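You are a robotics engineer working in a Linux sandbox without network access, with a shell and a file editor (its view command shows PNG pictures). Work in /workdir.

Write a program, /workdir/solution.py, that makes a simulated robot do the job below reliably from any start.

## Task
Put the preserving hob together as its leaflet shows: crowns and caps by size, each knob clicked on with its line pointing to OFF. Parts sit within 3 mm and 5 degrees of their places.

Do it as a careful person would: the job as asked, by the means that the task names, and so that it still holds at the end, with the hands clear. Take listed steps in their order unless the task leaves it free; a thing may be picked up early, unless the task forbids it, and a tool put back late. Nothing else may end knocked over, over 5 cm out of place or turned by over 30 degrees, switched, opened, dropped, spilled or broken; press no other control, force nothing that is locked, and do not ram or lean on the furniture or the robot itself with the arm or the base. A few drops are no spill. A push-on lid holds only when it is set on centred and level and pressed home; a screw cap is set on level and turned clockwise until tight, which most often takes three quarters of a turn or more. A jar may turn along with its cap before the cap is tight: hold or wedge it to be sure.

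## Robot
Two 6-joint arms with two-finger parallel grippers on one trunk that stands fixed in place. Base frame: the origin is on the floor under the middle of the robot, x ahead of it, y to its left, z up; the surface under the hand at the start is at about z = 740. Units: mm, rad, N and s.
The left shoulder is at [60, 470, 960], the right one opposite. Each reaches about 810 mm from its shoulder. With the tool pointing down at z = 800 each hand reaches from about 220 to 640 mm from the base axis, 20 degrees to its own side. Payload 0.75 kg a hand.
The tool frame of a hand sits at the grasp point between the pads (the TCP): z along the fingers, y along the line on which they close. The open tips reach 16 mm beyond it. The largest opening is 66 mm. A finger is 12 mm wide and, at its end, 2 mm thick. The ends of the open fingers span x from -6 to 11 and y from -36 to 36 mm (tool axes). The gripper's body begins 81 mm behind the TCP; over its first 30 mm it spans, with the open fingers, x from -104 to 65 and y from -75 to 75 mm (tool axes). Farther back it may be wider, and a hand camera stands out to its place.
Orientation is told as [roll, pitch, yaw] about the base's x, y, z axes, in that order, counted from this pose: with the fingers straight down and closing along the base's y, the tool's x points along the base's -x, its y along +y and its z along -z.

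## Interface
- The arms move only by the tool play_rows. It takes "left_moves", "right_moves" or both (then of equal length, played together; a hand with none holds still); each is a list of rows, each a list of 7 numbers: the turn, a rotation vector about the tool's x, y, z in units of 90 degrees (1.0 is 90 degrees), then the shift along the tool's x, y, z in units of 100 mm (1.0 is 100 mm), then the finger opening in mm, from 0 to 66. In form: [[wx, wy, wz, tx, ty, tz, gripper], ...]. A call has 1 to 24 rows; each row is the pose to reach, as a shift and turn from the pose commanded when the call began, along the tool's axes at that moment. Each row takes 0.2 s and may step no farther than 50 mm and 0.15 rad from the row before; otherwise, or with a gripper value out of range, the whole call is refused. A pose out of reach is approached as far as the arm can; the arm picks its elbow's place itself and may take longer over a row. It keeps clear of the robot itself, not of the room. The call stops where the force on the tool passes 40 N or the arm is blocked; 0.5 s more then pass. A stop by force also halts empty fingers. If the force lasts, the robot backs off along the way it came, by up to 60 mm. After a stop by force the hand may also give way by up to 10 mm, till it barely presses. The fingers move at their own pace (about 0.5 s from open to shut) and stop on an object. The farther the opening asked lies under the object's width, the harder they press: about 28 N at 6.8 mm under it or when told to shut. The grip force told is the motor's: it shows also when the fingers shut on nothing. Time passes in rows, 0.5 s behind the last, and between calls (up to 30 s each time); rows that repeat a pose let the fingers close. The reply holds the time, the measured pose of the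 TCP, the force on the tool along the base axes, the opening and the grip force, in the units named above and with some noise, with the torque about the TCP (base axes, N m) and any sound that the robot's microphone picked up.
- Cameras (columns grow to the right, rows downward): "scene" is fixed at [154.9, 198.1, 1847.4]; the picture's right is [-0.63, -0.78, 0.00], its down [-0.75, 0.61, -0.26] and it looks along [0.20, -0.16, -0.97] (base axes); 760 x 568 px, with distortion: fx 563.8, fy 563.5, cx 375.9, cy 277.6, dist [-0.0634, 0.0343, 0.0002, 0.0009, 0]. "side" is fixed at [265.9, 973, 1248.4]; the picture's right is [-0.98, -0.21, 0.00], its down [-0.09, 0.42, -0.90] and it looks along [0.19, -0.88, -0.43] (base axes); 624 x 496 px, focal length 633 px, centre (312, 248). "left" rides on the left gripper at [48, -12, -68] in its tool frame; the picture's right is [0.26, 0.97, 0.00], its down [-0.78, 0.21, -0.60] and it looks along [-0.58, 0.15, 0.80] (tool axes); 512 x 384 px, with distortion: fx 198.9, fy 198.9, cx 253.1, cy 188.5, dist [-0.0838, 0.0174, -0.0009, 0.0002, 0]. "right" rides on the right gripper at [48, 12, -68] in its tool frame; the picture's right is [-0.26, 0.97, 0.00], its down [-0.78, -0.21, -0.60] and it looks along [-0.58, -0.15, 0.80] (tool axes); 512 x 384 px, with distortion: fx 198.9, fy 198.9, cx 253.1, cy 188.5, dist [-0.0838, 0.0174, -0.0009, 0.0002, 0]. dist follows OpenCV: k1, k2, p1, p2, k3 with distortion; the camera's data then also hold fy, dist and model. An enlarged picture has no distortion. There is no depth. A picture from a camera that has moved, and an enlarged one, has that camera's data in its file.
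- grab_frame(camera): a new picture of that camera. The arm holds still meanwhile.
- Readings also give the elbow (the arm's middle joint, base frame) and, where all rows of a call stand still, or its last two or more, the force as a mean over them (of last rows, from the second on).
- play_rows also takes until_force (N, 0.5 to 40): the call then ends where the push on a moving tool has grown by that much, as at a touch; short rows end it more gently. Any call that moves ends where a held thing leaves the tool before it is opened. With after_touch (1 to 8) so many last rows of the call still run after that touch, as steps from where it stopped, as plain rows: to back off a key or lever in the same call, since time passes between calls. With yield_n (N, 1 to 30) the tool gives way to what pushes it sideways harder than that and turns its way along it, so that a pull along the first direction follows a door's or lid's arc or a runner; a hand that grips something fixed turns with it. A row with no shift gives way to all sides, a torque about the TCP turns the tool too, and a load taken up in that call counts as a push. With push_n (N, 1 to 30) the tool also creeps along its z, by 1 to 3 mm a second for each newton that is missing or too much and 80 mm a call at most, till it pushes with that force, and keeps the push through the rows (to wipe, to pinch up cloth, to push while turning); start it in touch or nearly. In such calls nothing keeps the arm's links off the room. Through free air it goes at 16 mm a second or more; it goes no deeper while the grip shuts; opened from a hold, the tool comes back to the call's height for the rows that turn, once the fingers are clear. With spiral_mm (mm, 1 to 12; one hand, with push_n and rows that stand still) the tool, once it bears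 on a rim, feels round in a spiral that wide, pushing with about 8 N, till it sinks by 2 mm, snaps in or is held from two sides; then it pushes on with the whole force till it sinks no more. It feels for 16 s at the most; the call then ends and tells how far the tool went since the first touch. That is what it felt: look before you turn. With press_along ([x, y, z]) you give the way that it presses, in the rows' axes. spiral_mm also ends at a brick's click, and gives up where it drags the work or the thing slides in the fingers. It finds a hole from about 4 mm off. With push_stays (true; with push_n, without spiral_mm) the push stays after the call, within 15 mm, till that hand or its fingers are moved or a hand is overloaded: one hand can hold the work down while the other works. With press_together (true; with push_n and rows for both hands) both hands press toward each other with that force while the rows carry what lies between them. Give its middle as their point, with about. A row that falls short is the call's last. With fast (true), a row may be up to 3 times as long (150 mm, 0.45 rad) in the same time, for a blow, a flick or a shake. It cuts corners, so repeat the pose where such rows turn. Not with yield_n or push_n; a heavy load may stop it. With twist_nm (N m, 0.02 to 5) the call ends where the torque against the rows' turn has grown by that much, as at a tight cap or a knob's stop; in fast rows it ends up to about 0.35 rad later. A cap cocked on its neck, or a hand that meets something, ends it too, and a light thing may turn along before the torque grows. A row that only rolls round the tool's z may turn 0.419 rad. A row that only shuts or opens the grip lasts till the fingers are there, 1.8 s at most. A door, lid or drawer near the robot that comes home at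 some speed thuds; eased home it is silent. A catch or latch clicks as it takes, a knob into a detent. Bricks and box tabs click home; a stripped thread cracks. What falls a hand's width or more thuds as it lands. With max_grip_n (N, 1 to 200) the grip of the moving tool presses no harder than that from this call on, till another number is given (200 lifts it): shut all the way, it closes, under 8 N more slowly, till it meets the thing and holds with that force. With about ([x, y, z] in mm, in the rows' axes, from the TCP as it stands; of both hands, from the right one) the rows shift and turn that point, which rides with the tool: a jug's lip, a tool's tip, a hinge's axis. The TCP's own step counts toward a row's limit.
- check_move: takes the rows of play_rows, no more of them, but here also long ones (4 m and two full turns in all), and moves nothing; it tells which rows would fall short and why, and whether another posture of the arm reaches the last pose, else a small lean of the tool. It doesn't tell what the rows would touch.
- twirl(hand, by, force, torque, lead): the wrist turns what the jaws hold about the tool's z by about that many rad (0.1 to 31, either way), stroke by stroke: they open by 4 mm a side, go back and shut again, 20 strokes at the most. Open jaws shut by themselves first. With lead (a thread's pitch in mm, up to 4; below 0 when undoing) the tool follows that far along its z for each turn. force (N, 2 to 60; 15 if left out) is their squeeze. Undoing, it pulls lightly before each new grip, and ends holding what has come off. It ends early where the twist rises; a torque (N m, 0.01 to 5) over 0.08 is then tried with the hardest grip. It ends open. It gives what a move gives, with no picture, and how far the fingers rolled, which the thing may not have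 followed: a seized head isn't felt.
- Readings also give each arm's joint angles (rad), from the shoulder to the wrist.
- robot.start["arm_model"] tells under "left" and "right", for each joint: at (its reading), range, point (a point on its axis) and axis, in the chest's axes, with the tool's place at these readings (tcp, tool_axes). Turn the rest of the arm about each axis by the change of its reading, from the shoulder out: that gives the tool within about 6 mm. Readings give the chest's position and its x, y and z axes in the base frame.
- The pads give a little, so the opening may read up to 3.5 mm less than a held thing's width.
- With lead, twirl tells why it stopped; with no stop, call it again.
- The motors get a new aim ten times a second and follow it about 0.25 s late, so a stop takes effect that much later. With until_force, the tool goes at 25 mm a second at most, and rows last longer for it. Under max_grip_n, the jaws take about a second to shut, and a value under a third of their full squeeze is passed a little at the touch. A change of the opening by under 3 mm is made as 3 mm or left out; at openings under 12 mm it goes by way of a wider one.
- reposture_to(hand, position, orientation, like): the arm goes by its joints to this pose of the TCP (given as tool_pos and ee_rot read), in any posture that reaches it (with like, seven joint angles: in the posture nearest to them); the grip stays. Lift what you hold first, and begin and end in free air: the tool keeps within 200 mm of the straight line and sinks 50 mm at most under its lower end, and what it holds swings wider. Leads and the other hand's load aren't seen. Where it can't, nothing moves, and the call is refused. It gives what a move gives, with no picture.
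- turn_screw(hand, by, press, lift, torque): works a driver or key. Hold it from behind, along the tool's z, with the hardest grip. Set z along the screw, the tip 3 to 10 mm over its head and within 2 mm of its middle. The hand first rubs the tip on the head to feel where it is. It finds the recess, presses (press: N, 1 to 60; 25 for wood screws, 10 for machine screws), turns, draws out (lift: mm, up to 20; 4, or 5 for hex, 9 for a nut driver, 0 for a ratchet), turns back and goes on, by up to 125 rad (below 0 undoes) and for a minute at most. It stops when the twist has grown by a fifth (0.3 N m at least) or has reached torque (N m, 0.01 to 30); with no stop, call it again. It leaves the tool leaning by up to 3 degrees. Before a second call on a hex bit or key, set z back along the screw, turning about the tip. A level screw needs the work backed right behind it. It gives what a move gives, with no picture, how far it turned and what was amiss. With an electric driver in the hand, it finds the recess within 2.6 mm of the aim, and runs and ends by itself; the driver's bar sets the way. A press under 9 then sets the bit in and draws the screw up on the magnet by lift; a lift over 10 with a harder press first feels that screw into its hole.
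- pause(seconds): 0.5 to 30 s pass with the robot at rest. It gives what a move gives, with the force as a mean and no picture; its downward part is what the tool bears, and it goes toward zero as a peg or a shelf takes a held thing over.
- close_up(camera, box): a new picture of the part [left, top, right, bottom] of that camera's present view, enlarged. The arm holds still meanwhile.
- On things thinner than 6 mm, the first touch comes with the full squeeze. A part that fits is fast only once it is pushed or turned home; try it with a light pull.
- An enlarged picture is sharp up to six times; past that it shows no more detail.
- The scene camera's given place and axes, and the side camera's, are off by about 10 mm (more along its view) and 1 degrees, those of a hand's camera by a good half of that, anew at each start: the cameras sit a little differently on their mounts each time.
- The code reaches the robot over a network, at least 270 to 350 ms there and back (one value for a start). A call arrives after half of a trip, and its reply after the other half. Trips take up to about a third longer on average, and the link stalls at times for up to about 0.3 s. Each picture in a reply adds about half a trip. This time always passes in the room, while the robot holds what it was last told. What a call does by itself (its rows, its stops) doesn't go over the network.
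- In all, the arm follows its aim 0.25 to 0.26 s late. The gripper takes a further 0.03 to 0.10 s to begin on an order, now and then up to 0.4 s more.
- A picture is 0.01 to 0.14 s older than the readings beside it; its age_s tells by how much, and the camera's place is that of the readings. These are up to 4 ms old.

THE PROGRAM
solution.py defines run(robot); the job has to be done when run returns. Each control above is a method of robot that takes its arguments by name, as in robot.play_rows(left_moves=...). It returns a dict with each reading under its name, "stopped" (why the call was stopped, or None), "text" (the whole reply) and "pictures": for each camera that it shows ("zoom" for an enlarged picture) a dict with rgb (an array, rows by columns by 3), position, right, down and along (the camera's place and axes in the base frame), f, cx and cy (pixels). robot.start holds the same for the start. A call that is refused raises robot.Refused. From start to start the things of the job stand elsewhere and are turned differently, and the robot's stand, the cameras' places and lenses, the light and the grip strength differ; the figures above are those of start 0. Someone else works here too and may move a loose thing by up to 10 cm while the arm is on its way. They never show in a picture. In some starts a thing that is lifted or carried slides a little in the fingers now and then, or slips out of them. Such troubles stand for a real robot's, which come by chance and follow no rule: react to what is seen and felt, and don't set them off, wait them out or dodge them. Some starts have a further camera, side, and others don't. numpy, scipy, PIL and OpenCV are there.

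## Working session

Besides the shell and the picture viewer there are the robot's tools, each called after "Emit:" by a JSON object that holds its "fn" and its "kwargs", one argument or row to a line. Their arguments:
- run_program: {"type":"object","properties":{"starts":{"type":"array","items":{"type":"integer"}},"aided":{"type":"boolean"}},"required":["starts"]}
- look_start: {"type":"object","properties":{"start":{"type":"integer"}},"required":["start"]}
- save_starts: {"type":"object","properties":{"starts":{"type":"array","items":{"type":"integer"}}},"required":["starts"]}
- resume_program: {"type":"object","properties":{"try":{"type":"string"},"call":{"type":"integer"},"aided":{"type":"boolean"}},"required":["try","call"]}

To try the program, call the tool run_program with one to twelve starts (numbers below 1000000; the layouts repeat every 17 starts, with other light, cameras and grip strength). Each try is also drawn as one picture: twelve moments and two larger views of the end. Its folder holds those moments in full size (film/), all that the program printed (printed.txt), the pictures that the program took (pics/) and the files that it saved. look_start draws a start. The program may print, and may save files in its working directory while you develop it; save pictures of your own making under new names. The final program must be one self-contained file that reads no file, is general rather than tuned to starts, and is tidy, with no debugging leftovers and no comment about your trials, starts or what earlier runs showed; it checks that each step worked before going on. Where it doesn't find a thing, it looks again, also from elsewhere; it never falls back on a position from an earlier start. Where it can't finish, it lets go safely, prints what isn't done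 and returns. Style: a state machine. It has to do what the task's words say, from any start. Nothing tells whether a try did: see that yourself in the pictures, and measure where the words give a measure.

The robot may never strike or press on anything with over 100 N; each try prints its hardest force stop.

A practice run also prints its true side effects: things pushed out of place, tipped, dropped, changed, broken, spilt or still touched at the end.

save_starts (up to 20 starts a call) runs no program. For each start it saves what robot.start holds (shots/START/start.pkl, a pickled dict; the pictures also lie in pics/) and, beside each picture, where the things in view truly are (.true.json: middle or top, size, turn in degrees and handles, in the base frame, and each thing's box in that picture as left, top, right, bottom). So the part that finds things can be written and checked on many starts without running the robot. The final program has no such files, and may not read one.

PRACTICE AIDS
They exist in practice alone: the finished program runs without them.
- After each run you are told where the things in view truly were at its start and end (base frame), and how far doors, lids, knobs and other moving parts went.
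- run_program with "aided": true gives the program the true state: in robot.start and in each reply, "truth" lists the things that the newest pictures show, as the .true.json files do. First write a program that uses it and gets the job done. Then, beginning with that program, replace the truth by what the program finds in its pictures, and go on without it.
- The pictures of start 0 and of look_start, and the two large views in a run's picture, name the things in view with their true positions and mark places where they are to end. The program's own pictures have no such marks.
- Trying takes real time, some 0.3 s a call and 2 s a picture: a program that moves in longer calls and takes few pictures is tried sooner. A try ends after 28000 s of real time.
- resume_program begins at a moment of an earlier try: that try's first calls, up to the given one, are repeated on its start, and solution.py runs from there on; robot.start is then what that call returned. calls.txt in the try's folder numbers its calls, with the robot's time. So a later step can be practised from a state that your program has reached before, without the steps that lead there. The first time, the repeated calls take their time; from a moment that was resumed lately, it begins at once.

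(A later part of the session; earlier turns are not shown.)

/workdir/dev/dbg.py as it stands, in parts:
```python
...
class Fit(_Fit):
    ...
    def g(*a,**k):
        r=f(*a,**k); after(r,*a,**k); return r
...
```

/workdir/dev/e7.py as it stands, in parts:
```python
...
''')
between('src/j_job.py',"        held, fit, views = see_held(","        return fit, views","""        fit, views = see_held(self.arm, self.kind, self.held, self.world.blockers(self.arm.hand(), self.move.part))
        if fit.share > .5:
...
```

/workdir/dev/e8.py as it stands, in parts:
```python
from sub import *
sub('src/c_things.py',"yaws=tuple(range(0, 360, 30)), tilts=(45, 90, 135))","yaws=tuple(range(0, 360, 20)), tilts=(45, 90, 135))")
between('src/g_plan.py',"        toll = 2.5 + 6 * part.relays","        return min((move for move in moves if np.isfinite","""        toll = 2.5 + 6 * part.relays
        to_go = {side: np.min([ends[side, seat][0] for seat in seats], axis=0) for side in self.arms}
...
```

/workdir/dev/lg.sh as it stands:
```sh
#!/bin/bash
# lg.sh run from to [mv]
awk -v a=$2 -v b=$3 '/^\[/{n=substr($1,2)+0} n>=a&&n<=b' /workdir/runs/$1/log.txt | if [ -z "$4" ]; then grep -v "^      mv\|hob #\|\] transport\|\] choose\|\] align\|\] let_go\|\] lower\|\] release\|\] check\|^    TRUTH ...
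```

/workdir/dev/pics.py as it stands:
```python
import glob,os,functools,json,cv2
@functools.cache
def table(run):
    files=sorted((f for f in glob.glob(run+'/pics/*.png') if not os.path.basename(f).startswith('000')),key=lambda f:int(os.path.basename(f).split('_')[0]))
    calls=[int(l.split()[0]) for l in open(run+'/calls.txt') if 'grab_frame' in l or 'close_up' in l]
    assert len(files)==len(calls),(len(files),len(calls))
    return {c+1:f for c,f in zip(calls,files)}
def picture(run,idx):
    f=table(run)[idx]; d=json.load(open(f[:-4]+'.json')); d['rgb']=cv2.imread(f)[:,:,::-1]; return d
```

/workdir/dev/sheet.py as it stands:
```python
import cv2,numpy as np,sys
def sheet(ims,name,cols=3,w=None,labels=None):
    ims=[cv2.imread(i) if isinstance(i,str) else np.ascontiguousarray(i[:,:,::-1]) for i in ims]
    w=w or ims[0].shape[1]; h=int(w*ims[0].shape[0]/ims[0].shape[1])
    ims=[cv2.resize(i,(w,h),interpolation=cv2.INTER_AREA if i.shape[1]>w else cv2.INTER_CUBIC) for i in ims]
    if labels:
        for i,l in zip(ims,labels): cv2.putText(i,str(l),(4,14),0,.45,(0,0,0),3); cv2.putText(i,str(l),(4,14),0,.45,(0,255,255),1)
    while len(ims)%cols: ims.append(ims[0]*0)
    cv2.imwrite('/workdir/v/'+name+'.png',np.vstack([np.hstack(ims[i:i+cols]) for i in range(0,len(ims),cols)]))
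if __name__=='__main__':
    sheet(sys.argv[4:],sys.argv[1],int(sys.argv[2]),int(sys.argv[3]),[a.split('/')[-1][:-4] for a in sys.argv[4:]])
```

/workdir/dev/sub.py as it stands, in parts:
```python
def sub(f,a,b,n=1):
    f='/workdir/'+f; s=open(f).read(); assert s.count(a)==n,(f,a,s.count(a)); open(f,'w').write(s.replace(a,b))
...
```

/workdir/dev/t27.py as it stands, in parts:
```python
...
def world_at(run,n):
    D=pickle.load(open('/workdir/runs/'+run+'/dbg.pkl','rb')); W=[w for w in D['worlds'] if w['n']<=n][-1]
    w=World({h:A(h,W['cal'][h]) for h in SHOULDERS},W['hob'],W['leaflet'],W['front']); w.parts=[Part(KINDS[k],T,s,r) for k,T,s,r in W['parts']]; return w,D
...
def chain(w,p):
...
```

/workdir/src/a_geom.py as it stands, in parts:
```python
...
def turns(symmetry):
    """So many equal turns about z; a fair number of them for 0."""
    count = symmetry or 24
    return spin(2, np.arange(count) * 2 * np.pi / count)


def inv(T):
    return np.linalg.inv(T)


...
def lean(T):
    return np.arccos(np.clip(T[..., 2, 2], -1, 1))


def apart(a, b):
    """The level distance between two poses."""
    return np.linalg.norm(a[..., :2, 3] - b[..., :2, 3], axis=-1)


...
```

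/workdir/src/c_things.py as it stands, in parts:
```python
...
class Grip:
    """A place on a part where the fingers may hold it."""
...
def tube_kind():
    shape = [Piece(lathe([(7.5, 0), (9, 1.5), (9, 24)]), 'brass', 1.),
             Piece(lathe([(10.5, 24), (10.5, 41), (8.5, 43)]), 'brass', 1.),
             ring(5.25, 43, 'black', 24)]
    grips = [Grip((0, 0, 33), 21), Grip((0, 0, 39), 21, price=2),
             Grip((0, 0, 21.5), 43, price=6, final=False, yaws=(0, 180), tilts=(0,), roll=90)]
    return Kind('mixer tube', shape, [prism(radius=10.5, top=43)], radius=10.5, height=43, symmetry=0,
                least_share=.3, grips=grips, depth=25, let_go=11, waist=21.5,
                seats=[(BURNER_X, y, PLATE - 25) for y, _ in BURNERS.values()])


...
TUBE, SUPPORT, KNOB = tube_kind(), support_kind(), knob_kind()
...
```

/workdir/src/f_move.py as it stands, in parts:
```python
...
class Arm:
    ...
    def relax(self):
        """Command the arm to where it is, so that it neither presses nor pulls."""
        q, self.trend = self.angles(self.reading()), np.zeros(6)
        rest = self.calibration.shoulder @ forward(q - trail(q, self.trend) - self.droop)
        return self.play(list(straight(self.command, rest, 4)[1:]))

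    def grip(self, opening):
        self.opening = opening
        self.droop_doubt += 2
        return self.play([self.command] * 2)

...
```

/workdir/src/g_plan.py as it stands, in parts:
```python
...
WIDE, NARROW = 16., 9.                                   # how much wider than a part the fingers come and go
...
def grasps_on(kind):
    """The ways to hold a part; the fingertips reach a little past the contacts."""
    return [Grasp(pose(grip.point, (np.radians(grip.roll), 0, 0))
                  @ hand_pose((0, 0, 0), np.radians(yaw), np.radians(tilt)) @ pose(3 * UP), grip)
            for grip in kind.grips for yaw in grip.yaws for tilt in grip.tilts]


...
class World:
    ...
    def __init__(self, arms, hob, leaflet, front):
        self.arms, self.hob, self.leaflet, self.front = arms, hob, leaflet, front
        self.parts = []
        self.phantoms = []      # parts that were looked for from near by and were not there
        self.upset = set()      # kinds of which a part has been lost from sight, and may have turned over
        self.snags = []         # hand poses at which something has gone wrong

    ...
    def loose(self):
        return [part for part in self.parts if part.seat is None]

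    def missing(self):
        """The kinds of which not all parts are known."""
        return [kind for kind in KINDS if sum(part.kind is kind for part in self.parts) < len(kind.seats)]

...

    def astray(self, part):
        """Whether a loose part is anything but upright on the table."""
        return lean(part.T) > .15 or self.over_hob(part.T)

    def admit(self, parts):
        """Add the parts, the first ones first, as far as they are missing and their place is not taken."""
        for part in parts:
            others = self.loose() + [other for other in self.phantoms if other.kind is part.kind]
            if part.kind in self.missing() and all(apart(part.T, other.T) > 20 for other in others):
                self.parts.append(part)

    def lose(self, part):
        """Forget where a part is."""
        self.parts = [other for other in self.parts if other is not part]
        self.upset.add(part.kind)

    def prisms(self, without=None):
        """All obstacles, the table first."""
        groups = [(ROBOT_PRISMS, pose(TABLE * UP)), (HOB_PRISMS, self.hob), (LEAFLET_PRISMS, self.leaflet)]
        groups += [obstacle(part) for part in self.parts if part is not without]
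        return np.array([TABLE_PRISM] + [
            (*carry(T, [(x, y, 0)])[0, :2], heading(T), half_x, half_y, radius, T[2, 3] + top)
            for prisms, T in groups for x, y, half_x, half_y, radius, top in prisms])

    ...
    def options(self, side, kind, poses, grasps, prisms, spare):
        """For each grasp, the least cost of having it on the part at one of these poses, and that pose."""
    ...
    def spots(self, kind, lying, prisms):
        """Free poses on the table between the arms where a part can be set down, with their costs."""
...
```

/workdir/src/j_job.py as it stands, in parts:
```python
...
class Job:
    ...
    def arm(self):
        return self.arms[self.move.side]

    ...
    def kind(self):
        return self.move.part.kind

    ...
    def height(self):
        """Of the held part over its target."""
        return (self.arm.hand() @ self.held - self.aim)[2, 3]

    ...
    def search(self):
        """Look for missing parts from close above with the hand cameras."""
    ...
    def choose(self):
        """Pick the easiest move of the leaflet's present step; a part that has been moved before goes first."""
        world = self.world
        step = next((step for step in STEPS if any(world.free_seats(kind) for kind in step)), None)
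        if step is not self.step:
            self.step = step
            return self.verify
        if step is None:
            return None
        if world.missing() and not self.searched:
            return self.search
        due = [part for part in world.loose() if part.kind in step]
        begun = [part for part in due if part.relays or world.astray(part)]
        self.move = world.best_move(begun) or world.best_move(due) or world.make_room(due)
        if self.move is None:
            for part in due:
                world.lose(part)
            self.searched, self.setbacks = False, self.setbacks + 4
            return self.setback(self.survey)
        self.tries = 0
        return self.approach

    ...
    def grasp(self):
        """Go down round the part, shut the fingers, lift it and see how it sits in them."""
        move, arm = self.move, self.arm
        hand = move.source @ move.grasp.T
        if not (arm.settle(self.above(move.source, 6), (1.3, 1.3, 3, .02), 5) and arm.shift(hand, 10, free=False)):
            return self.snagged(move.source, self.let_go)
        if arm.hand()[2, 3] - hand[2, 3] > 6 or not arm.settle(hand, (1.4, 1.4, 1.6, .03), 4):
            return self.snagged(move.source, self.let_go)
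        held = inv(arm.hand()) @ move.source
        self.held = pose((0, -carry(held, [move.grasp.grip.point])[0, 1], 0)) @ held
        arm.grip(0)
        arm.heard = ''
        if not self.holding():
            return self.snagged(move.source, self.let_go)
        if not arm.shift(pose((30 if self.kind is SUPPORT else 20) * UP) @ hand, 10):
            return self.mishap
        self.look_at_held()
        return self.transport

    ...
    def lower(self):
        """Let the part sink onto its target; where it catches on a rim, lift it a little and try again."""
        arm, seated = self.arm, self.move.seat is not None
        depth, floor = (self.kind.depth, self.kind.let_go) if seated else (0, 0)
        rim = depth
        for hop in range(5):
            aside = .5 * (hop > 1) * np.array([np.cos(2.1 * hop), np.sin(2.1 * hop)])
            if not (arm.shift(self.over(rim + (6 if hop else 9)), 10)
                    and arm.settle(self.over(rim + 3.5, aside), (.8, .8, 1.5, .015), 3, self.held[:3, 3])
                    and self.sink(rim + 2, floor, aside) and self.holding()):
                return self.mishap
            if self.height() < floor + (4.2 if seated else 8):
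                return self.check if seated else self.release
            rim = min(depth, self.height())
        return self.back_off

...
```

```bash
cd /workdir/dev; ./lg.sh 016_start31 100 310 | cut -c1-170 | head -130; cat t27.py
```

```text
[111 166s 115r] mishap 
 SETBACK 1 in mishap -> let_go
[113 170s 115r] survey 
 fallen? mixer tube [413.5 -16.8 750. ] 34 share 0.89 n 125 at [393.7 -25.3 750.1] lean 92
 loose 14 seated 1
[124 176s 136r] approach mixer tube right tilt 16 from [313.7 -91.1 740. ] to [571.1 -116.8 762. ] seat 2 cost 1.9
 stand #12 pic129 mixer tube share 0.75 n 103 x [0.8 -1.2 -0.4 0.1 0.4 0. ] lean 0.4
 stand #13 pic132 mixer tube share 0.86 n 129 x [0.1 -0. 0.2 0.1 0.5 -0. ] lean 0.9
[131 196s 142r] grasp 
 held #14 pic138 mixer tube share 0.90 n 98 x [-0.7 -0.2 -0.2 -0.2 0. 0.4] w 18.8 lean 1.1
 held #15 pic143 mixer tube share 0.89 n 100 x [0.6 0.1 -0.7 0.1 -0.4 0. ] w 18.8 lean 0.6
 OFF [-1.1 0.2 40.4 0.2 -0.6 0.1] TRUTH off [-2. -1. 40.] tilt 2 yaw 4.0
 held #17 pic152 mixer tube share 0.92 n 48 x [0.3 0.1 -0.8 0.7 -3.7 -0.2] w 18.8 lean 3.8
 OFF [1.6 0. 8.1 -0.6 -3.8 -0.2] TRUTH off [-1. 0. 7.] tilt 1 yaw 4.0
[153 228s 159r] inspect 
 stand #19 pic157 mixer tube share 0.88 n 58 x [1.8 -0.4 0.8 -0.5 -1.6 -0. ] lean 1.6
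 OFF [1.7 -0.2 0.6 -0.5 -1.5 0. ] TRUTH off [1. 0. 0.] tilt 0 yaw 5.0
[156 230s 161r] survey 
 loose 13 seated 2
[167 238s 181r] approach knob right tilt 8 from [366.7 -77.3 740. ] to [352.1 36.5 740. ] seat None cost 3.5
 stand #21 pic172 knob share 0.83 n 92 x [-0. 0.2 0.2 -0.1 0. 0.9] lean 0.1
 stand #22 pic175 knob share 0.81 n 92 x [-0.2 0.1 0.2 -0. -0.1 -0.2] lean 0.1
[174 258s 186r] grasp 
 held #23 pic181 knob share 0.98 n 88 x [-0.2 0.1 -0.6 0.5 2. 0.7] w 10.9 lean 2.4
 held #24 pic186 knob share 0.96 n 86 x [0.1 -0. 0.1 -0.1 -0.1 0.1] w 10.9 lean 0.6
 OFF [0.4 -1.1 25. -0.6 -0.2 0.4] TRUTH off [-1. -0. 24.] tilt 2 yaw -180.0
[190 284s 199r] survey 
 loose 13 seated 2
[201 290s 213r] approach knob left tilt 0 from [353.4 38.9 740. ] to [365. 84.3 740. ] seat None cost 8.9
 stand #26 pic206 knob share 0.85 n 93 x [0.6 -1. -0.7 0.1 -0.3 0.2] lean 0.3
 stand #27 pic209 knob share 0.80 n 86 x [0. 0.1 -0.2 -0. -0.1 0.2] lean 0.4
[208 309s 218r] grasp 
 held #28 pic215 knob share 0.86 n 37 x [0.5 0.2 0.3 0.3 0.6 0.3] w 10.9 lean 0.3
 held #29 pic219 knob share 0.90 n 38 x [-0.1 0. 0. 0.1 0.3 0.1] w 10.9 lean 0.2
 OFF [0.7 -1.3 31.3 0.2 0.2 0. ] TRUTH off [0. -0. 30.] tilt 0 yaw -150.0
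[224 334s 229r] survey 
 loose 13 seated 2
 SETBACK 6 in choose -> survey
[235 340s 250r] survey 
 fallen? mixer tube [375.2 -49.7 750. ] 70 share 0.87 n 124 at [393.7 -25.2 750. ] lean 92
 fallen? mixer tube [366.4 86.1 750. ] 22 share 0.00 n 0 at [378.4 84.7 742.6] lean 20
 fallen? mixer tube [570.3 -115.8 802. ] 16 share 0.99 n 90 at [564.2 -117.2 782. ] lean 0
 loose 13 seated 2
 SETBACK 11 in choose -> survey
[244 340s 270r] survey 
 fallen? mixer tube [375.2 -49. 750. ] 70 share 0.89 n 125 at [393.7 -25.2 750. ] lean 92
 fallen? mixer tube [366.4 86.1 750. ] 22 share 0.03 n 2 at [369.1 77.3 753. ] lean 0
 fallen? mixer tube [570.3 -115.4 802. ] 17 share 1.00 n 91 at [562.3 -117.3 787. ] lean 0
 loose 13 seated 2
 SETBACK 16 in choose -> survey
[253 340s 287r] survey 
 fallen? mixer tube [375.2 -50.1 750. ] 70 share 0.88 n 124 at [393.7 -25.2 750.2] lean 92
 fallen? mixer tube [366. 86.1 750. ] 22 share 0.03 n 3 at [370. 75.7 769.6] lean 20
 fallen? mixer tube [569.9 -115.4 802. ] 17 share 1.00 n 91 at [564.2 -117. 782. ] lean 0
 loose 13 seated 2
 SETBACK 21 in choose -> survey
[262 340s 310r] survey 
 fallen? mixer tube [375.2 -49.4 750. ] 70 share 0.85 n 119 at [393.5 -25.3 750.4] lean 91
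 fallen? mixer tube [366. 86.1 750. ] 22 share 0.04 n 2 at [371. 80.1 740. ] lean 0
 fallen? mixer tube [570.6 -115.1 802. ] 16 share 1.00 n 91 at [562.3 -117.3 787. ] lean 0
 loose 13 seated 2
[271 340s 323r] approach mixer tube right tilt 40 from [562.3 -117.3 787. ] to [573.6 8.2 762. ] seat 1 cost 5.3
 fallen? mixer tube [562.3 -117.4 808.5] 30 share 0.73 n 54 at [555.4 -112.4 822.2] lean 178
 stand #31 pic277 mixer tube share 0.76 n 51 x [0. -1.2 1.1 0.5 2. 0. ] lean 178.1
 SETBACK 22 in approach -> choose
 SETBACK 27 in choose -> survey
[276 400s 331r] survey 
 fallen? mixer tube [375.2 -49.4 750. ] 70 share 0.85 n 120 at [393.6 -25.3 750.2] lean 92
 fallen? mixer tube [366.4 85.7 750. ] 22 share 0.06 n 7 at [369.7 70.4 769.6] lean 20
 fallen? mixer tube [570.3 -115.4 802. ] 17 share 0.99 n 90 at [562.3 -117.3 787. ] lean 0
 loose 13 seated 2
[287 412s 347r] approach mixer tube right tilt 40 from [562.3 -117.3 787. ] to [573.6 8.2 762. ] seat 1 cost 5.5
 fallen? mixer tube [562.3 -117.3 808.5] 30 share 0.36 n 38 at [562.6 -133.9 782. ] lean 0
 stand #32 pic293 mixer tube share 0.29 n 30 x [0.3 0.2 -0.4 -0.3 -0.5 -0. ] lean 0.8
 SETBACK 28 in approach -> survey
[292 428s 351r] survey 
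 fallen? mixer tube [375.2 -49.7 750. ] 70 share 0.86 n 121 at [393.6 -25.3 750.1] lean 91
 fallen? mixer tube [366.4 86.1 750. ] 22 share 0.05 n 6 at [369.5 74.1 769.6] lean 20
 fallen? mixer tube [570.6 -115.8 802. ] 16 share 0.99 n 90 at [562.3 -117.2 787. ] lean 0
 loose 13 seated 2
[303 437s 369r] approach mixer tube right tilt 21 from [393.6 -25.3 750.1] to [375. -21.4 750.5] seat None cost 14.6
 stand #33 pic308 mixer tube share 0.79 n 111 x [3.7 0.2 0.2 0.7 -7.2 -0. ] lean 84.0
 stand #34 pic311 mixer tube share 0.91 n 125 x [-1.2 -0.2 0.2 -0.3 0. -0. ] lean 84.1
[310 456s 374r] grasp 
 held #35 pic324 mixer tube share 0.82 n 84 x [0.5 0.1 -0.5 0.3 1.6 0.4] w 18.8 lean 85.9
from lib import *
from pics import picture
class A:
    def __init__(s,side,v): s.calibration=Calibration(side); s.calibration.values=v
def world_at(run,n):
    D=pickle.load(open('/workdir/runs/'+run+'/dbg.pkl','rb')); W=[w for w in D['worlds'] if w['n']<=n][-1]
    w=World({h:A(h,W['cal'][h]) for h in SHOULDERS},W['hob'],W['leaflet'],W['front']); w.parts=[Part(KINDS[k],T,s,r) for k,T,s,r in W['parts']]; return w,D
class FakeArm:
    def __init__(s,run,rec,w): s.run,s.rec,s.w='/workdir/runs/'+run,rec,w
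    def v(s,i):
        idx,T,hand,_=s.rec['views'][-1]; p=picture(s.run,i); v=View(p,T,fingers_at(hand,s.w)); v.hand=hand; return v
    def look(s): return s.v(s.rec['views'][0][0]-1 if len(s.rec['views'])==1 else s.rec['views'][0][0])
    def look_closer(s,*a): return s.v(s.rec['views'][-1][0])
def chain(w,p):
    out=[]
    for _ in range(5):
        t=time.time(); m=w.plan(p)
        if m is None: out.append('NONE'); break
        out.append(f'{m.side[0]} w{m.grasp.grip.width} t{np.degrees(lean(m.source@m.grasp.T@DOWN)):.0f} c{m.cost:.1f} ->{m.seat} lean{np.degrees(lean(m.target)):.0f} {time.time()-t:.0f}s')
        if m.seat is not None: break
        p.T=m.target; p.relays+=1
    return ' | '.join(out)
if __name__=='__main__':
    w,D=world_at('014_start2',1150); p=w.loose()[0]; print(len(w.loose()),p.T[:3,3],p.T[:3,2],chain(w,p))
    w,D=world_at('014_start11',468); p=[p for p in w.parts if p.kind is CAPS[2]][0]; p.T=w.seat_pose(p.kind,0); p.seat=0
    rec=D['fits'][79]; a=FakeArm('014_start11',rec,66); a.look=lambda:a.v(499); a.look_closer=lambda *k:a.v(500)
    f,_=see_part(a,w,p,p.T,3,.04); print(f.share,f.count,twist(inv(p.T)@f.T)); p.T=f.T; p.seat=None; print(chain(w,p))
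    for run,n in(('014_start1',273),('014_start6',341)):
      for kind in CROWNS+CAPS:
        w,D=world_at(run,n)
        for q in w.parts:
            if kind in CAPS and q.kind in CROWNS: q.T=w.seat_pose(q.kind,0); q.seat=0
        p=[p for p in w.parts if p.kind is kind][0]; p.T=p.T@pose(kind.height*UP,(np.pi,0,0)); print(run,kind.name,p.T[:2,3],chain(w,p))
```

```bash
cd /workdir/dev; cat > t31.py <<'EOF'
from t27 import *
w,D=world_at('016_start42',172)
for p in w.parts: print(p.kind.name,p.T[:3,3].round(0),np.degrees(lean(p.T)).round(),p.seat)
print(w.hob[:3,3],w.front)
print([t for t in D['truths'][-1][1] if t['name']=='mixer tube'])
EOF
python3 t31.py; cat pics.py; ls ../runs/016_start42/pics | sed -n '20,50p' | tr '\n' ' '
```

```text
mixer tube [531. 240. 762.] 0.0 0
mixer tube [531. 115. 762.] 0.0 1
large cap [ 349. -116.  740.] 0.0 None
knob [297. 112. 740.] 0.0 None
knob [356.  37. 740.] 0.0 None
pan support [571. 391. 740.] 0.0 None
pan support [609. 538. 740.] 0.0 None
pan support [394. 408. 740.] 0.0 None
knob [277.  46. 740.] 0.0 None
medium cap [ 421. -275.  740.] 0.0 None
small cap [ 329. -283.  740.] 0.0 None
large crown [ 611. -167.  740.] 0.0 None
medium crown [ 488. -186.  740.] 0.0 None
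small crown [ 595. -265.  740.] 0.0 None
mixer tube [802. 159. 740.] 0.0 None
[501.18 114.54 740.  ] 253.0
[{'name': 'mixer tube', 'centre': [382.0, 194.0, 749.0], 'size': [21.0, 21.0, 43.0], 'yaw': -150.0, 'tilt': 87, 'foot_top_z': [734.0, 764.0]}, {'name': 'mixer tube', 'centre': [533.0, 235.0, 783.0], 'size': [21.0, 21.0, 43.0], 'yaw': -10.0, 'tilt': 0, 'foot_top_z': [762.0, 805.0]}, {'name': 'mixer tube', 'centre': [533.0, 109.0, 783.0], 'size': [21.0, 21.0, 43.0], 'yaw': -23.0, 'tilt': 2, 'foot_top_z': [762.0, 805.0]}]
import glob,os,functools,json,cv2
@functools.cache
def table(run):
    files=sorted((f for f in glob.glob(run+'/pics/*.png') if not os.path.basename(f).startswith('000')),key=lambda f:int(os.path.basename(f).split('_')[0]))
    calls=[int(l.split()[0]) for l in open(run+'/calls.txt') if 'grab_frame' in l or 'close_up' in l]
    assert len(files)==len(calls),(len(files),len(calls))
    return {c+1:f for c,f in zip(calls,files)}
def picture(run,idx):
    f=table(run)[idx]; d=json.load(open(f[:-4]+'.json')); d['rgb']=cv2.imread(f)[:,:,::-1]; return d
012_zoom.png 013_zoom.json 013_zoom.png 014_zoom.json 014_zoom.png 015_zoom.json 015_zoom.png 016_zoom.json 016_zoom.png 017_zoom.json 017_zoom.png 018_zoom.json 018_zoom.png 019_zoom.json 019_zoom.png 022_left.json 022_left.png 025_left.json 025_left.png 027_left.json 027_left.png 030_left.json 030_left.png 032_left.json 032_left.png 035_left.json 035_left.png 039_right.json 039_right.png 042_right.json 042_right.png 
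```

```bash
cd /workdir/dev; cat > t31.py <<'EOF'
from t27 import *
for n in (167,235,303):
    w,D=world_at('016_start31',n)
    for p in w.parts:
        if p.T[0,3]<450 or p.kind is TUBE: print(p.kind.name,p.T[:3,3].round(0),p.T[:3,2].round(2),p.seat,p.relays)
    print(w.hob[:3,3],w.front)
    p=[p for p in w.loose() if p.kind is TUBE][0]
    pr=w.prisms(p); every=grasps_on(TUBE)
    for side in w.arms:
        c,_=w.options(side,TUBE,p.T@turns(0),every,pr,WIDE); print(side,[(g.grip.width,round(float(x),1)) for g,x in zip(every,c) if np.isfinite(x)])
    print('spots',len(list(w.spots(TUBE,True,pr))),len(list(w.spots(TUBE,False,pr))),chain(w,p))
EOF
python3 t31.py
```

```text
mixer tube [576. 133. 762.] [0. 0. 1.] 0 0
mixer tube [ 571. -117.  762.] [0. 0. 1.] 2 0
large cap [ 373. -237.  740.] [-0.  0.  1.] None 0
small cap [ 371. -353.  740.] [0. 0. 1.] None 0
pan support [423. 332. 740.] [-0. -0.  1.] None 0
knob [367. -77. 740.] [-0.  0.  1.] None 0
knob [405. 196. 740.] [ 0. -0.  1.] None 0
knob [ 385. -152.  740.] [-0.  0.  1.] None 0
mixer tube [394. -25. 750.] [ 0.88  0.47 -0.03] None 0
[543.58   8.81 740.  ] 252.0
left []
right []
spots 48 10 NONE
mixer tube [576. 133. 762.] [0. 0. 1.] 0 0
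mixer tube [ 571. -117.  762.] [0. 0. 1.] 2 0
large cap [ 373. -237.  740.] [-0.  0.  1.] None 0
small cap [ 371. -353.  740.] [0. 0. 1.] None 0
pan support [423. 332. 740.] [-0. -0.  1.] None 0
knob [367.  85. 740.] [-0.  0.  1.] None 2
knob [405. 196. 740.] [ 0. -0.  1.] None 0
knob [ 385. -152.  740.] [-0.  0.  1.] None 0
mixer tube [394. -25. 750.] [ 0.88  0.47 -0.03] None 0
[543.58   8.81 740.  ] 252.0
left []
right []
spots 48 10 NONE
mixer tube [576. 133. 762.] [0. 0. 1.] 0 0
mixer tube [ 571. -117.  762.] [0. 0. 1.] 2 0
large cap [ 373. -237.  740.] [-0.  0.  1.] None 0
small cap [ 371. -353.  740.] [0. 0. 1.] None 0
knob [367.  85. 740.] [-0.  0.  1.] None 2
pan support [423. 332. 740.] [-0. -0.  1.] None 0
knob [405. 196. 740.] [ 0. -0.  1.] None 0
knob [ 385. -152.  740.] [-0.  0.  1.] None 0
mixer tube [394. -25. 750.] [ 0.88  0.47 -0.02] None 0
[543.58   8.81 740.  ] 252.0
left [(21, 3.6), (21, 3.5)]
right [(21, 3.1), (21, 3.8)]
spots 48 10 r w21 t21 c14.6 ->None lean90 2s | l w21 t40 c7.6 ->1 lean0 0s
```

```bash
cd /workdir/dev; grep -n -B14 -A12 "STOP" ../runs/016_start37/log.txt | cut -c1-200; ./lg.sh 016_start41 170 215 | cut -c1-170 | head -40
```

```text
966-      mv 976 d [-4.1 -1.  -4.9] miss [ 4.   1.   4.9  0.5 -0.6 -0.2] F [ 2.5  0.9 19.8] w 10.9 h 8.4  off [5. 2. 0.] tilt 0 yaw -150.0
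967-      mv 977 d [-4.  -1.  -4.9] miss [ 4.   0.9  4.9  0.4 -0.4 -0.1] F [ 5.5  5.1 21. ] w 10.9 h 8.4  off [5. 2. 0.] tilt 0 yaw -150.0
968-      mv 978 d [ -4.   -0.9 -11.4] miss [ 4.1  1.  11.4  0.4 -0.4 -0.1] F [ 0.6 -2.4 27.4] w 10.9 h 8.4  off [5. 2. 0.] tilt 0 yaw -150.0
969-      mv 979 d [-3.9 -0.6 -2.4] miss [ 3.7  0.6  2.4  0.4 -0.4 -0.1] F [ 6.   5.4 17.7] w 10.9 h 8.4  off [5. 2. 0.] tilt 0 yaw -150.0
970-      mv 980 d [-3.2 -0.6 -4.9] miss [ 3.2  0.6  4.9  0.2 -0.4 -0.3] F [ 5.4  2.4 21.9] w 10.9 h 8.4  off [5. 2. 0.] tilt 0 yaw -150.0
971-      mv 981 d [-3.2 -0.6 -4.9] miss [ 3.1  0.5  4.9  0.4 -0.5 -0.2] F [ 8.7  7.8 22.3] w 10.9 h 8.4  off [5. 2. 0.] tilt 0 yaw -150.0
972-      mv 982 d [-3.1 -0.5 -4.9] miss [ 3.1  0.5  4.9  0.4 -0.5 -0.2] F [ 6.7  4.6 23.7] w 10.9 h 8.4  off [5. 3. 0.] tilt 0 yaw -150.0
973-      mv 983 d [ -3.1  -0.5 -11.4] miss [ 3.2  0.7 11.4  0.4 -0.4 -0.2] F [ 0.1 -5.  31.4] w 10.9 h 8.4  off [5. 3. 0.] tilt 0 yaw -150.0
974-      mv 984 d [-3.7 -0.7 -2.4] miss [ 3.5  0.7  2.4  0.4 -0.4 -0.2] F [-0.5 -8.5 22.1] w 10.9 h 8.4  off [5. 3. 0.] tilt 0 yaw -150.0
975-      mv 985 d [-3.8 -0.2 -4.9] miss [ 3.7  0.2  4.9  0.2 -0.4 -0.3] F [ -1.5 -10.6  25.1] w 10.9 h 8.4  off [5. 3. 0.] tilt 0 yaw -150.0
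976-      mv 986 d [-3.7 -0.2 -4.9] miss [ 3.7  0.2  4.8  0.2 -0.4 -0.3] F [ 1.6 -4.3 28.3] w 10.9 h 8.3  off [4. 3. 0.] tilt 0 yaw -150.0
977-      mv 987 d [-3.7 -0.2 -4.8] miss [ 3.7  0.2  4.8  0.2 -0.4 -0.3] F [ 7.4  5.6 29.3] w 10.9 h 8.3  off [4. 3. 0.] tilt 0 yaw -150.0
978-      mv 988 d [ -3.7  -0.2 -11.3] miss [ 3.9  0.4  9.7  0.5 -0.6 -0.3] F [ 7.8  4.4 34. ] w 11.0 h 6.7  off [4. 3. 0.] tilt 0 yaw -150.0
979-[988 1382s 802r] release 
980:    STOP 989 play_rows stopped in row 1 (right hand): the force on the tool passed its limit at 40 N (the readings are from after the stop); the commanded pose is now the measured one
981-      mv 990 d [ 0.   0.  28.7] miss [-17.3   1.2 -21.2  -1.3   2.1   0.7] F [ 3.2  5.9 -5.6] w 20.8 
982-[990 1385s 803r] survey 
983-      sync right 991 True [-0.2  0.5  0.2] [ -6.2 -25.  -17.5  -7.9   2.3   3.4]
984-      mv 992 d [ -0.   -0.  221.3] miss [ 0.5  0.5 -8.  -0.8  0.3  0.1] F [-4.6 -7.2 -5.6] w 20.8 
985-      mv 993 d [-322.6 -150.8    8. ] miss [ 0.6 -1.4  4.1  1.1  0.2 -0.1] F [0.2 8.2 1.2] w 20.8 
986-    loose 1 seated 14
987-[1001 1392s 809r] choose 
988-[1001 1392s 809r] approach knob left tilt 8 from [365.4 -54.7 740. ] to [492.1  41.6 782.3] seat 1 cost 0.7
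989-      mv 1002 d [ 326.5 -251.7    0. ] miss [ 0.2  3.2 -0.9  0.5  0.2 -0. ] F [-10.4  17.5  -6.6] w 27.8 
990-      mv 1003 d [  -0.2   -3.2 -174.9] miss [ 0.4 -1.3 -3.  -0.1 -0.1  0.2] F [-1.7  5.7  1.4] w 27.8 
991-    stand #172 pic1006 knob share 0.88 n 98 x [ 0.1 -0.4 -0.6  0.  -0.2  1.8] lean 0.2
992-      mv 1006 d [ -0.7   1.1 -25.5] miss [ 1.3 -2.8  1.8 -0.5 -0.1 -0.4] F [ 1.1 -1.   3.9] w 27.8 
[175 257s 158r] mishap 
 SETBACK 1 in mishap -> let_go
[177 260s 159r] survey 
 loose 13 seated 2
[186 268s 169r] approach mixer tube left tilt 35 from [677.2 156.9 740. ] to [574.9 2.3 762. ] seat 1 cost 6.2
 stand #26 pic191 mixer tube share 0.91 n 137 x [0.1 -0.4 -1. -0.1 0.5 -0. ] lean 0.5
 stand #27 pic194 mixer tube share 0.89 n 115 x [0. -0.1 0.6 0. -0.1 0. ] lean 0.4
[193 283s 174r] grasp 
 SETBACK 2 in grasp -> let_go
[200 295s 176r] survey 
 loose 13 seated 2
[209 302s 191r] approach mixer tube left tilt 35 from [677.2 156.9 740. ] to [574.9 2.3 762. ] seat 1 cost 7.3
 stand #28 pic214 mixer tube share 0.94 n 100 x [0.9 0.8 -1. 0.2 0.3 -0. ] lean 0.3
 fallen? mixer tube [676. 156.4 760.5] 30 share 1.00 n 106 at [676.9 153.6 731.7] lean 3
 stand #29 pic218 mixer tube share 0.90 n 95 x [-0.2 0.1 0.1 0.2 0.3 -0. ] lean 0.7
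```

```bash
cd /workdir/dev; sed -n '925,968p' ../runs/016_start37/log.txt | cut -c1-200; ./lg.sh 016_start41 193 200 mv
```

```text
      mv 934 d [-370.1  -57.2   -1. ] miss [ 0.2  2.5  3.   0.4  0.  -0.3] F [0.  7.5 1.5] w 28.0 
    loose 1 seated 14
[942 1306s 769r] choose 
[942 1306s 770r] approach knob right tilt 0 from [ 410.7 -143.8  740. ] to [376.6 -53.8 740. ] seat None cost 4.1
      mv 943 d [370.6  53.7   0. ] miss [-0.6 -0.5 -3.4 -0.2  0.4  0.2] F [-7.7 -7.1 -2.3] w 28.0 
      mv 944 d [   0.6    0.5 -169.6] miss [ 2.6 -0.6  0.9  0.1 -0.4 -0.4] F [0.7 0.4 4.1] w 28.0 
    stand #165 pic947 knob share 0.71 n 78 x [ 0.4  1.3  0.3  0.  -0.1 -1.1] lean 0.1
      mv 947 d [ -4.    0.4 -28.6] miss [-1.1  1.7  0.6  0.  -0.1  0.5] F [1.1 1.6 3.4] w 28.0 
    stand #166 pic950 knob share 0.73 n 81 x [ 0.1  0.  -0.1  0.  -0.1  0.1] lean 0.1
[949 1322s 775r] grasp 
      mv 950 d [  1.1  -1.6 -14.6] miss [-1.1  1.3 -0.4  0.1  0.2  0.1] F [-0.3  0.9  1.8] w 28.0 
      mv 951 d [  1.1  -1.3 -14.7] miss [-0.6  1.2 -0.6  0.2  0.1 -0. ] F [-0.3  0.8  3.3] w 28.0 
      mv 953 d [ 0.9 -0.8 21. ] miss [-2.6 -1.7 -4.1 -0.6  0.6 -0.2] F [ 3.6  3.5 -5.3] w 11.0 
    held #167 pic956 knob share 0.90 n 81 x [ 0.1  0.1 -0.4 -0.2  1.8  1.2] w 11.0 lean 1.5
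[955 1329s 778r] transport 
      mv 956 d [-0.  -0.  10.9] miss [ 1.3  0.7  1.9  0.4 -0.3 -0. ] F [ 2.   2.5 -6.2] w 11.0 
      mv 958 d [-30.7  90.1  -1.9] miss [ 0.2  1.6  1.1  0.3 -0.1  0.1] F [-0.4 -0.6  1.7] w 10.9 
[958 1339s 782r] align 
    held #168 pic961 knob share 0.58 n 52 x [  0.9   0.5  -1.2   0.7 -11.4  -0.7] w 10.9 lean 11.6
    hob #169 pic961 hob share 0.61 n 86 x [-1.2 -1.   0.1 -0.1  0.   0. ] [ 0.3  1.  -0.3 -0.   0.  -0.1]
    OFF [-2.8 -0.4 30.8  0.8 11.6  0.8] TRUTH off [ 0.  1. 21.] tilt 2 yaw -149.0
[960 1339s 784r] replan 
[960 1339s 785r] transport 
      mv 961 d [-0.1 -0.5  0. ] miss [-2.1  0.5  0.1 -0.1 -0.   0.3] F [ -6.6 -12.1   1. ] w 10.9 
[961 1343s 785r] align 
    held #170 pic964 knob share 0.57 n 51 x [ 0.3  0.2 -1.  -0.1 -0.9 -0.5] w 10.9 lean 0.8
    hob #171 pic964 hob share 0.72 n 88 x [-0.7 -1.2  0.2 -0.1  0.   0. ] [ 0.5  0.8 -0.6 -0.   0.1 -0. ]
    OFF [-0.9 -2.8 32.  -0.   0.8  0.7] TRUTH off [-1. -1. 19.] tilt 10 yaw -150.0
[963 1343s 786r] lower 
      mv 964 d [  2.9   0.8 -22.9] miss [ 0.1  0.7  3.6 -0.2  0.  -0.1] F [-4.1 -6.4  6.1] w 10.9 h 12.6  off [2. 1. 0.] tilt 11 yaw -150.0
      mv 965 d [-0.1 -0.7 -9.1] miss [ 1.9  1.   8.   0.2 -0.5  0.1] F [ 2.7  4.6 13.1] w 11.0 h 11.5  off [ 3.  1. -1.] tilt 9 yaw -150.0
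      mv 966 d [-1.9 -1.  -8. ] miss [ 2.4  0.9  7.7  0.3 -0.7  0.1] F [ -6.  -10.3  13.5] w 11.0 h 11.2  off [ 4.  1. -1.] tilt 7 yaw -150.0
      mv 967 d [-2.4 -0.9 -7.7] miss [ 2.8  0.9  7.2  0.4 -0.6 -0. ] F [-2.8 -4.2 15. ] w 11.0 h 10.7  off [4. 2. 0.] tilt 6 yaw -150.0
      mv 968 d [ -2.8  -0.9 -13.7] miss [ 4.1  0.3 11.5  0.3 -0.6 -0.3] F [-1.3 -1.3 22.2] w 11.0 h 8.5  off [5. 2. 0.] tilt 0 yaw -150.0
      mv 969 d [-4.1 -0.3 -2.5] miss [ 4.   0.4  2.5  0.4 -0.5 -0.1] F [-3.6 -7.9 12.4] w 10.9 h 8.5  off [5. 2. 0.] tilt 0 yaw -150.0
      mv 970 d [-4.  -0.4 -5. ] miss [ 4.1  0.4  4.9  0.5 -0.5 -0.1] F [ 1.1  1.5 15.3] w 10.9 h 8.4  off [5. 2. 0.] tilt 0 yaw -150.0
      mv 971 d [-4.1 -0.4 -4.9] miss [ 4.1  0.4  5.   0.5 -0.5 -0.1] F [ 0.6 -3.  16.5] w 10.9 h 8.5  off [5. 2. 0.] tilt 0 yaw -150.0
      mv 972 d [-4.1 -0.4 -5. ] miss [ 4.1  0.4  5.   0.3 -0.5 -0.2] F [-2.8 -8.4 18. ] w 10.9 h 8.5  off [5. 2. 0.] tilt 0 yaw -150.0
      mv 973 d [ -4.1  -0.4 -11.5] miss [ 4.2  0.5 11.4  0.1 -0.4 -0.6] F [ 0.9 -1.4 26.3] w 10.9 h 8.4  off [5. 2. 0.] tilt 0 yaw -151.0
      mv 974 d [-4.2 -0.5 -2.4] miss [ 3.7  0.6  2.4  0.8 -0.6 -0.3] F [ 8.1 10.1  7.8] w 10.9 h 8.4  off [5. 2. 0.] tilt 0 yaw -150.0
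      mv 975 d [-4.  -1.  -4.9] miss [ 4.1  1.   4.9  0.5 -0.5 -0.3] F [-1.8 -6.4 15.8] w 10.9 h 8.4  off [5. 2. 0.] tilt 0 yaw -150.0
      mv 976 d [-4.1 -1.  -4.9] miss [ 4.   1.   4.9  0.5 -0.6 -0.2] F [ 2.5  0.9 19.8] w 10.9 h 8.4  off [5. 2. 0.] tilt 0 yaw -150.0
      mv 977 d [-4.  -1.  -4.9] miss [ 4.   0.9  4.9  0.4 -0.4 -0.1] F [ 5.5  5.1 21. ] w 10.9 h 8.4  off [5. 2. 0.] tilt 0 yaw -150.0
      mv 978 d [ -4.   -0.9 -11.4] miss [ 4.1  1.  11.4  0.4 -0.4 -0.1] F [ 0.6 -2.4 27.4] w 10.9 h 8.4  off [5. 2. 0.] tilt 0 yaw -150.0
[193 283s 174r] grasp 
 mv 194 d [0.3 0.4 -13.2] miss [-0.9 -1.2 -3.4 -0.2 0.4 0.1] F [-0.5 -1. 3.3] w 37.0 
 mv 195 d [0.9 1.2 3.4] miss [0.4 1.8 0.2 -0.1 0.1 0.1] F [7. -4.6 -5.6] w 37.0 
 mv 196 d [-0.4 -1.8 -0.2] miss [1.3 1.6 0.7 -0. -0.2 0. ] F [-16.5 8.5 2.4] w 37.0 
 mv 197 d [-1.3 -1.6 -0.7] miss [0.9 0.6 0.8 -0. -0.2 0. ] F [-11.3 6.9 2.8] w 37.0 
 mv 198 d [-0.9 -0.6 -13.4] miss [2.2 -1.2 6.6 -0.5 -0.9 -0. ] F [2.8 -1.4 3.3] w 37.0 
 SETBACK 2 in grasp -> let_go
[198 291s 175r] let_go 
 mv 200 d [-0. 0. 35.] miss [2.8 -1.8 6.8 -0.4 -0.8 -0. ] F [19. -7.8 -4.1] w 37.0 
[200 295s 176r] survey 
 mv 201 d [-0. 0. 160.9] miss [-2.7 0.4 -16.5 0.7 1.6 0.1] F [-9. 5.5 -4.1] w 37.0 
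 mv 202 d [-640.7 47.2 16.5] miss [0.1 -3.8 6.7 -1. 0. 0. ] F [1.6 -7.1 1.5] w 37.0 
 loose 13 seated 2
```

```bash
cd /workdir/dev; cat ov2.py | head -40; python3 ov2.py 016_start37:167,168,170
```

```text
import sys,subprocess,cv2,numpy as np
# ov2.py run:fit,fit run:fit ...
import pickle,glob
from sheet import sheet
from pics import picture
ims=[];lab=[]
for arg in sys.argv[1:]:
    rn,items=arg.split(':'); run=glob.glob('/workdir/runs/'+rn)[0]; F=pickle.load(open(run+'/dbg.pkl','rb'))['fits']
    for a in items.split(','):
        g_=lambda im:(255*(im/255)**.55).astype(np.uint8).copy()
        if a[0]=='p': ims.append(g_(picture(run,int(a[1:]))['rgb'])); lab.append(a); continue
        r=F[int(a)]; i=0
        for idx,T,hand,px in r['views']:
            im=g_(picture(run,idx)['rgb']); g=r['good'][i:i+len(px)]; i+=len(px)
            for u,ok in zip(px,g):
                if abs(u).max()<3000: cv2.circle(im,tuple(int(x) for x in u*16),18,(0,255,0) if ok else (255,0,255),-1,cv2.LINE_AA,4)
            ims.append(im); lab.append(f"{rn[-3:]} {a} {r['tag']} p{idx}")
sheet(ims,'a',min(4,len(ims)),480,lab)
```

View /workdir/v/a.png

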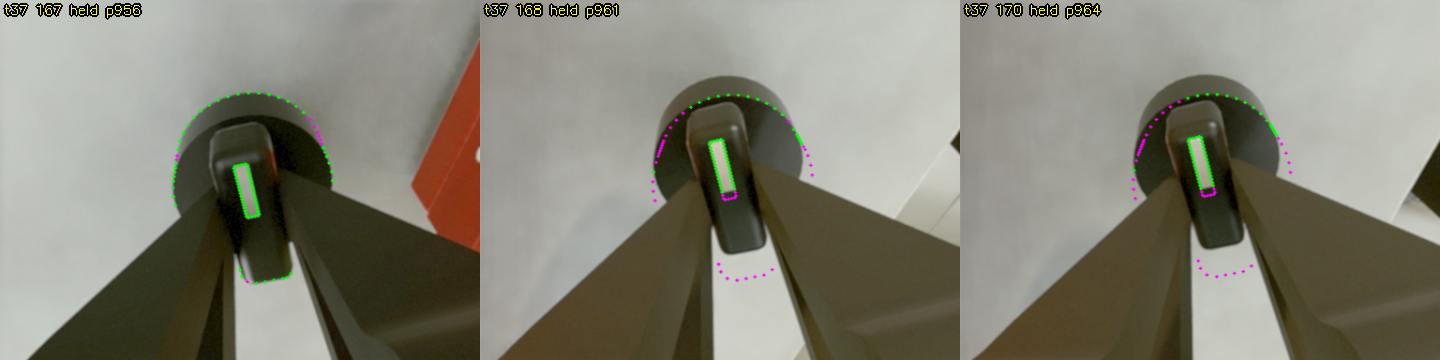

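```bash
cd /workdir/dev; cat > e10.py <<'EOF'
from sub import *
sub('src/g_plan.py','''    def astray(self, part):''','''    def behind_leaflet(self, T):
        x, y = (inv(self.leaflet) @ T)[:2, 3]
        return x > 10 and abs(y) < 205

    def astray(self, part):''')
sub('src/g_plan.py','''            others = self.loose() + [other for other in self.phantoms if other.kind is part.kind]
            if part.kind in self.missing() and all(apart(part.T, other.T) > 20 for other in others):
''','''            others = self.loose() + [other for other in self.phantoms + self.parts if other.kind is part.kind]
            if (part.kind in self.missing() and not self.behind_leaflet(part.T)
                    and all(apart(part.T, other.T) > 20 for other in others)):
''')
sub('src/g_plan.py','''        self.phantoms = []      # parts that were looked for from near by and were not there''','''        self.phantoms = []      # parts that were not there when looked for from near by, or could not be reached''')
sub('src/j_job.py','''            for part in due:
                world.lose(part)
''','''            for part in due:
                world.lose(part)
            world.phantoms += due
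''')
sub('src/c_things.py','''Grip((0, 0, 39), 21, price=2),
''','''Grip((0, 0, 39), 21, price=2), Grip((0, 0, 13), 18, price=4, final=False),
''')
sub('src/j_job.py','''            if self.height() < floor + (4.2 if seated else 8):
                return self.check if seated else self.release
''','''            if not seated:
                arm.relax()
                return self.release
            if self.height() < floor + 4.2:
                return self.check
''')
sub('src/j_job.py','''hand[2, 3] > 6 or not''','''hand[2, 3] > 7.5 or not''')
EOF
python3 e10.py; python3 t31.py | grep -A2 "^left"; cat lib.py; grep -h "held #" ../runs/01[2-6]*/log.txt | awk '{for(i=1;i<=NF;i++) if($i=="share") print $(i+1)}' | sort -n | head -60 | tr '\n' ' '
```

```text
left [(18, 4.3), (18, 5.2), (18, 4.2), (18, 5.1)]
right [(18, 3.3), (18, 3.8), (18, 4.0), (18, 4.6)]
spots 48 10 r w18 t5 c16.1 ->None lean90 3s | l w21 t40 c7.6 ->1 lean0 0s
--
left [(18, 4.2), (18, 5.2), (18, 4.2), (18, 5.1)]
right [(18, 3.4), (18, 3.8), (18, 4.0), (18, 4.6)]
spots 48 10 r w18 t5 c16.0 ->None lean90 3s | r w21 t40 c6.9 ->1 lean0 0s
--
left [(21, 3.6), (21, 3.5), (18, 4.2), (18, 5.2), (18, 4.2), (18, 5.0)]
right [(21, 3.1), (21, 3.8), (18, 3.2), (18, 3.9), (18, 3.9), (18, 4.8)]
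spots 48 10 r w21 t21 c14.6 ->None lean90 3s | l w21 t40 c7.6 ->1 lean0 0s
import glob,pickle,sys,json,time
for f in sorted(glob.glob('/workdir/src/[a-y]_*.py')): exec(compile(open(f).read(),f,'exec'),globals())
from sheet import sheet
np.set_printoptions(suppress=True,linewidth=200,precision=2)
def reading(r,h):
    T=pose(r[h+'_tool_pos']); T[:3,:3]=Rotation.from_euler('xyz',r[h+'_ee_rot']).as_matrix()@np.diag([-1.,1,-1]); return T
def show(view,shape=None,T=None,fit=None,k=1,gamma=.7,blockers=(),im=None):
    if im is None: im=cv2.resize((255*(view.rgb/255)**gamma).astype(np.uint8),None,fx=k,fy=k,interpolation=cv2.INTER_CUBIC)
    def dots(px,col):
        for u in px:
            if abs(u).max()<3000: cv2.circle(im,tuple(int(x) for x in ((u+.5)*k-.5)*16),12,col,-1,cv2.LINE_AA,4)
    if fit is not None:
        i=0
        for v,p,n,q,f in fit.matches:
            g=fit.good[i:i+len(p)]; i+=len(p)
            if v is view: px=v.project(carry(fit.T,p)); dots(px[g],(0,255,0)); dots(px[~g],(255,0,255))
    if shape is not None: dots(view.project(carry(T,outline(view,shape,T,blockers)[0])),(0,255,255))
    return im
def loadpic(path):
    d=json.load(open(path+'.json')); d['rgb']=cv2.imread(path+'.png')[:,:,::-1]; return d
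def loadrun(run): return pickle.load(open(f'/workdir/runs/{run}/log.pkl','rb'))
0.19 0.19 0.19 0.23 0.24 0.24 0.26 0.30 0.32 0.33 0.35 0.35 0.37 0.40 0.43 0.45 0.45 0.46 0.46 0.46 0.47 0.48 0.48 0.48 0.49 0.49 0.50 0.51 0.51 0.51 0.52 0.52 0.52 0.53 0.53 0.54 0.54 0.54 0.55 0.55 0.55 0.55 0.56 0.56 0.56 0.56 0.56 0.57 0.57 0.57 0.57 0.57 0.57 0.58 0.58 0.58 0.58 0.58 0.58 0.58 
```

```bash
cd /workdir/dev; cat > t32.py <<'EOF'
import re,glob,numpy as np
np.set_printoptions(suppress=True,precision=1,linewidth=200)
for f in sorted(glob.glob('/workdir/runs/01[3-6]*/log.txt')):
    st=''; L=open(f).read().split('\n')
    for i,l in enumerate(L):
        if l.startswith('['): st=l.split('] ')[1].split()[0]
        m=re.search(r'held #(\d+) pic\d+ (.*) share (\S+) n (\d+) x \[(.*)\]',l)
        if m:
            x=np.array(m[5].split(),float)
            if st in('align','grasp','mishap') and (abs(x[:3]).max()>2.8 or abs(x[3:]).max()>5.5 or float(m[3])<.55):
                off=[k for k in L[i:i+3] if 'OFF' in k]
                print(f[14:25],st,m[1],m[2],m[3],m[4],x,re.sub(' +',' ',off[0]) if off else '')
EOF
python3 t32.py | cut -c1-210
```

```text
Traceback (most recent call last):
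  File "/workdir/dev/t32.py", line 9, in <module>
    x=np.array(m[5].split(),float)
ValueError: could not convert string to float: '-0.2]'
```

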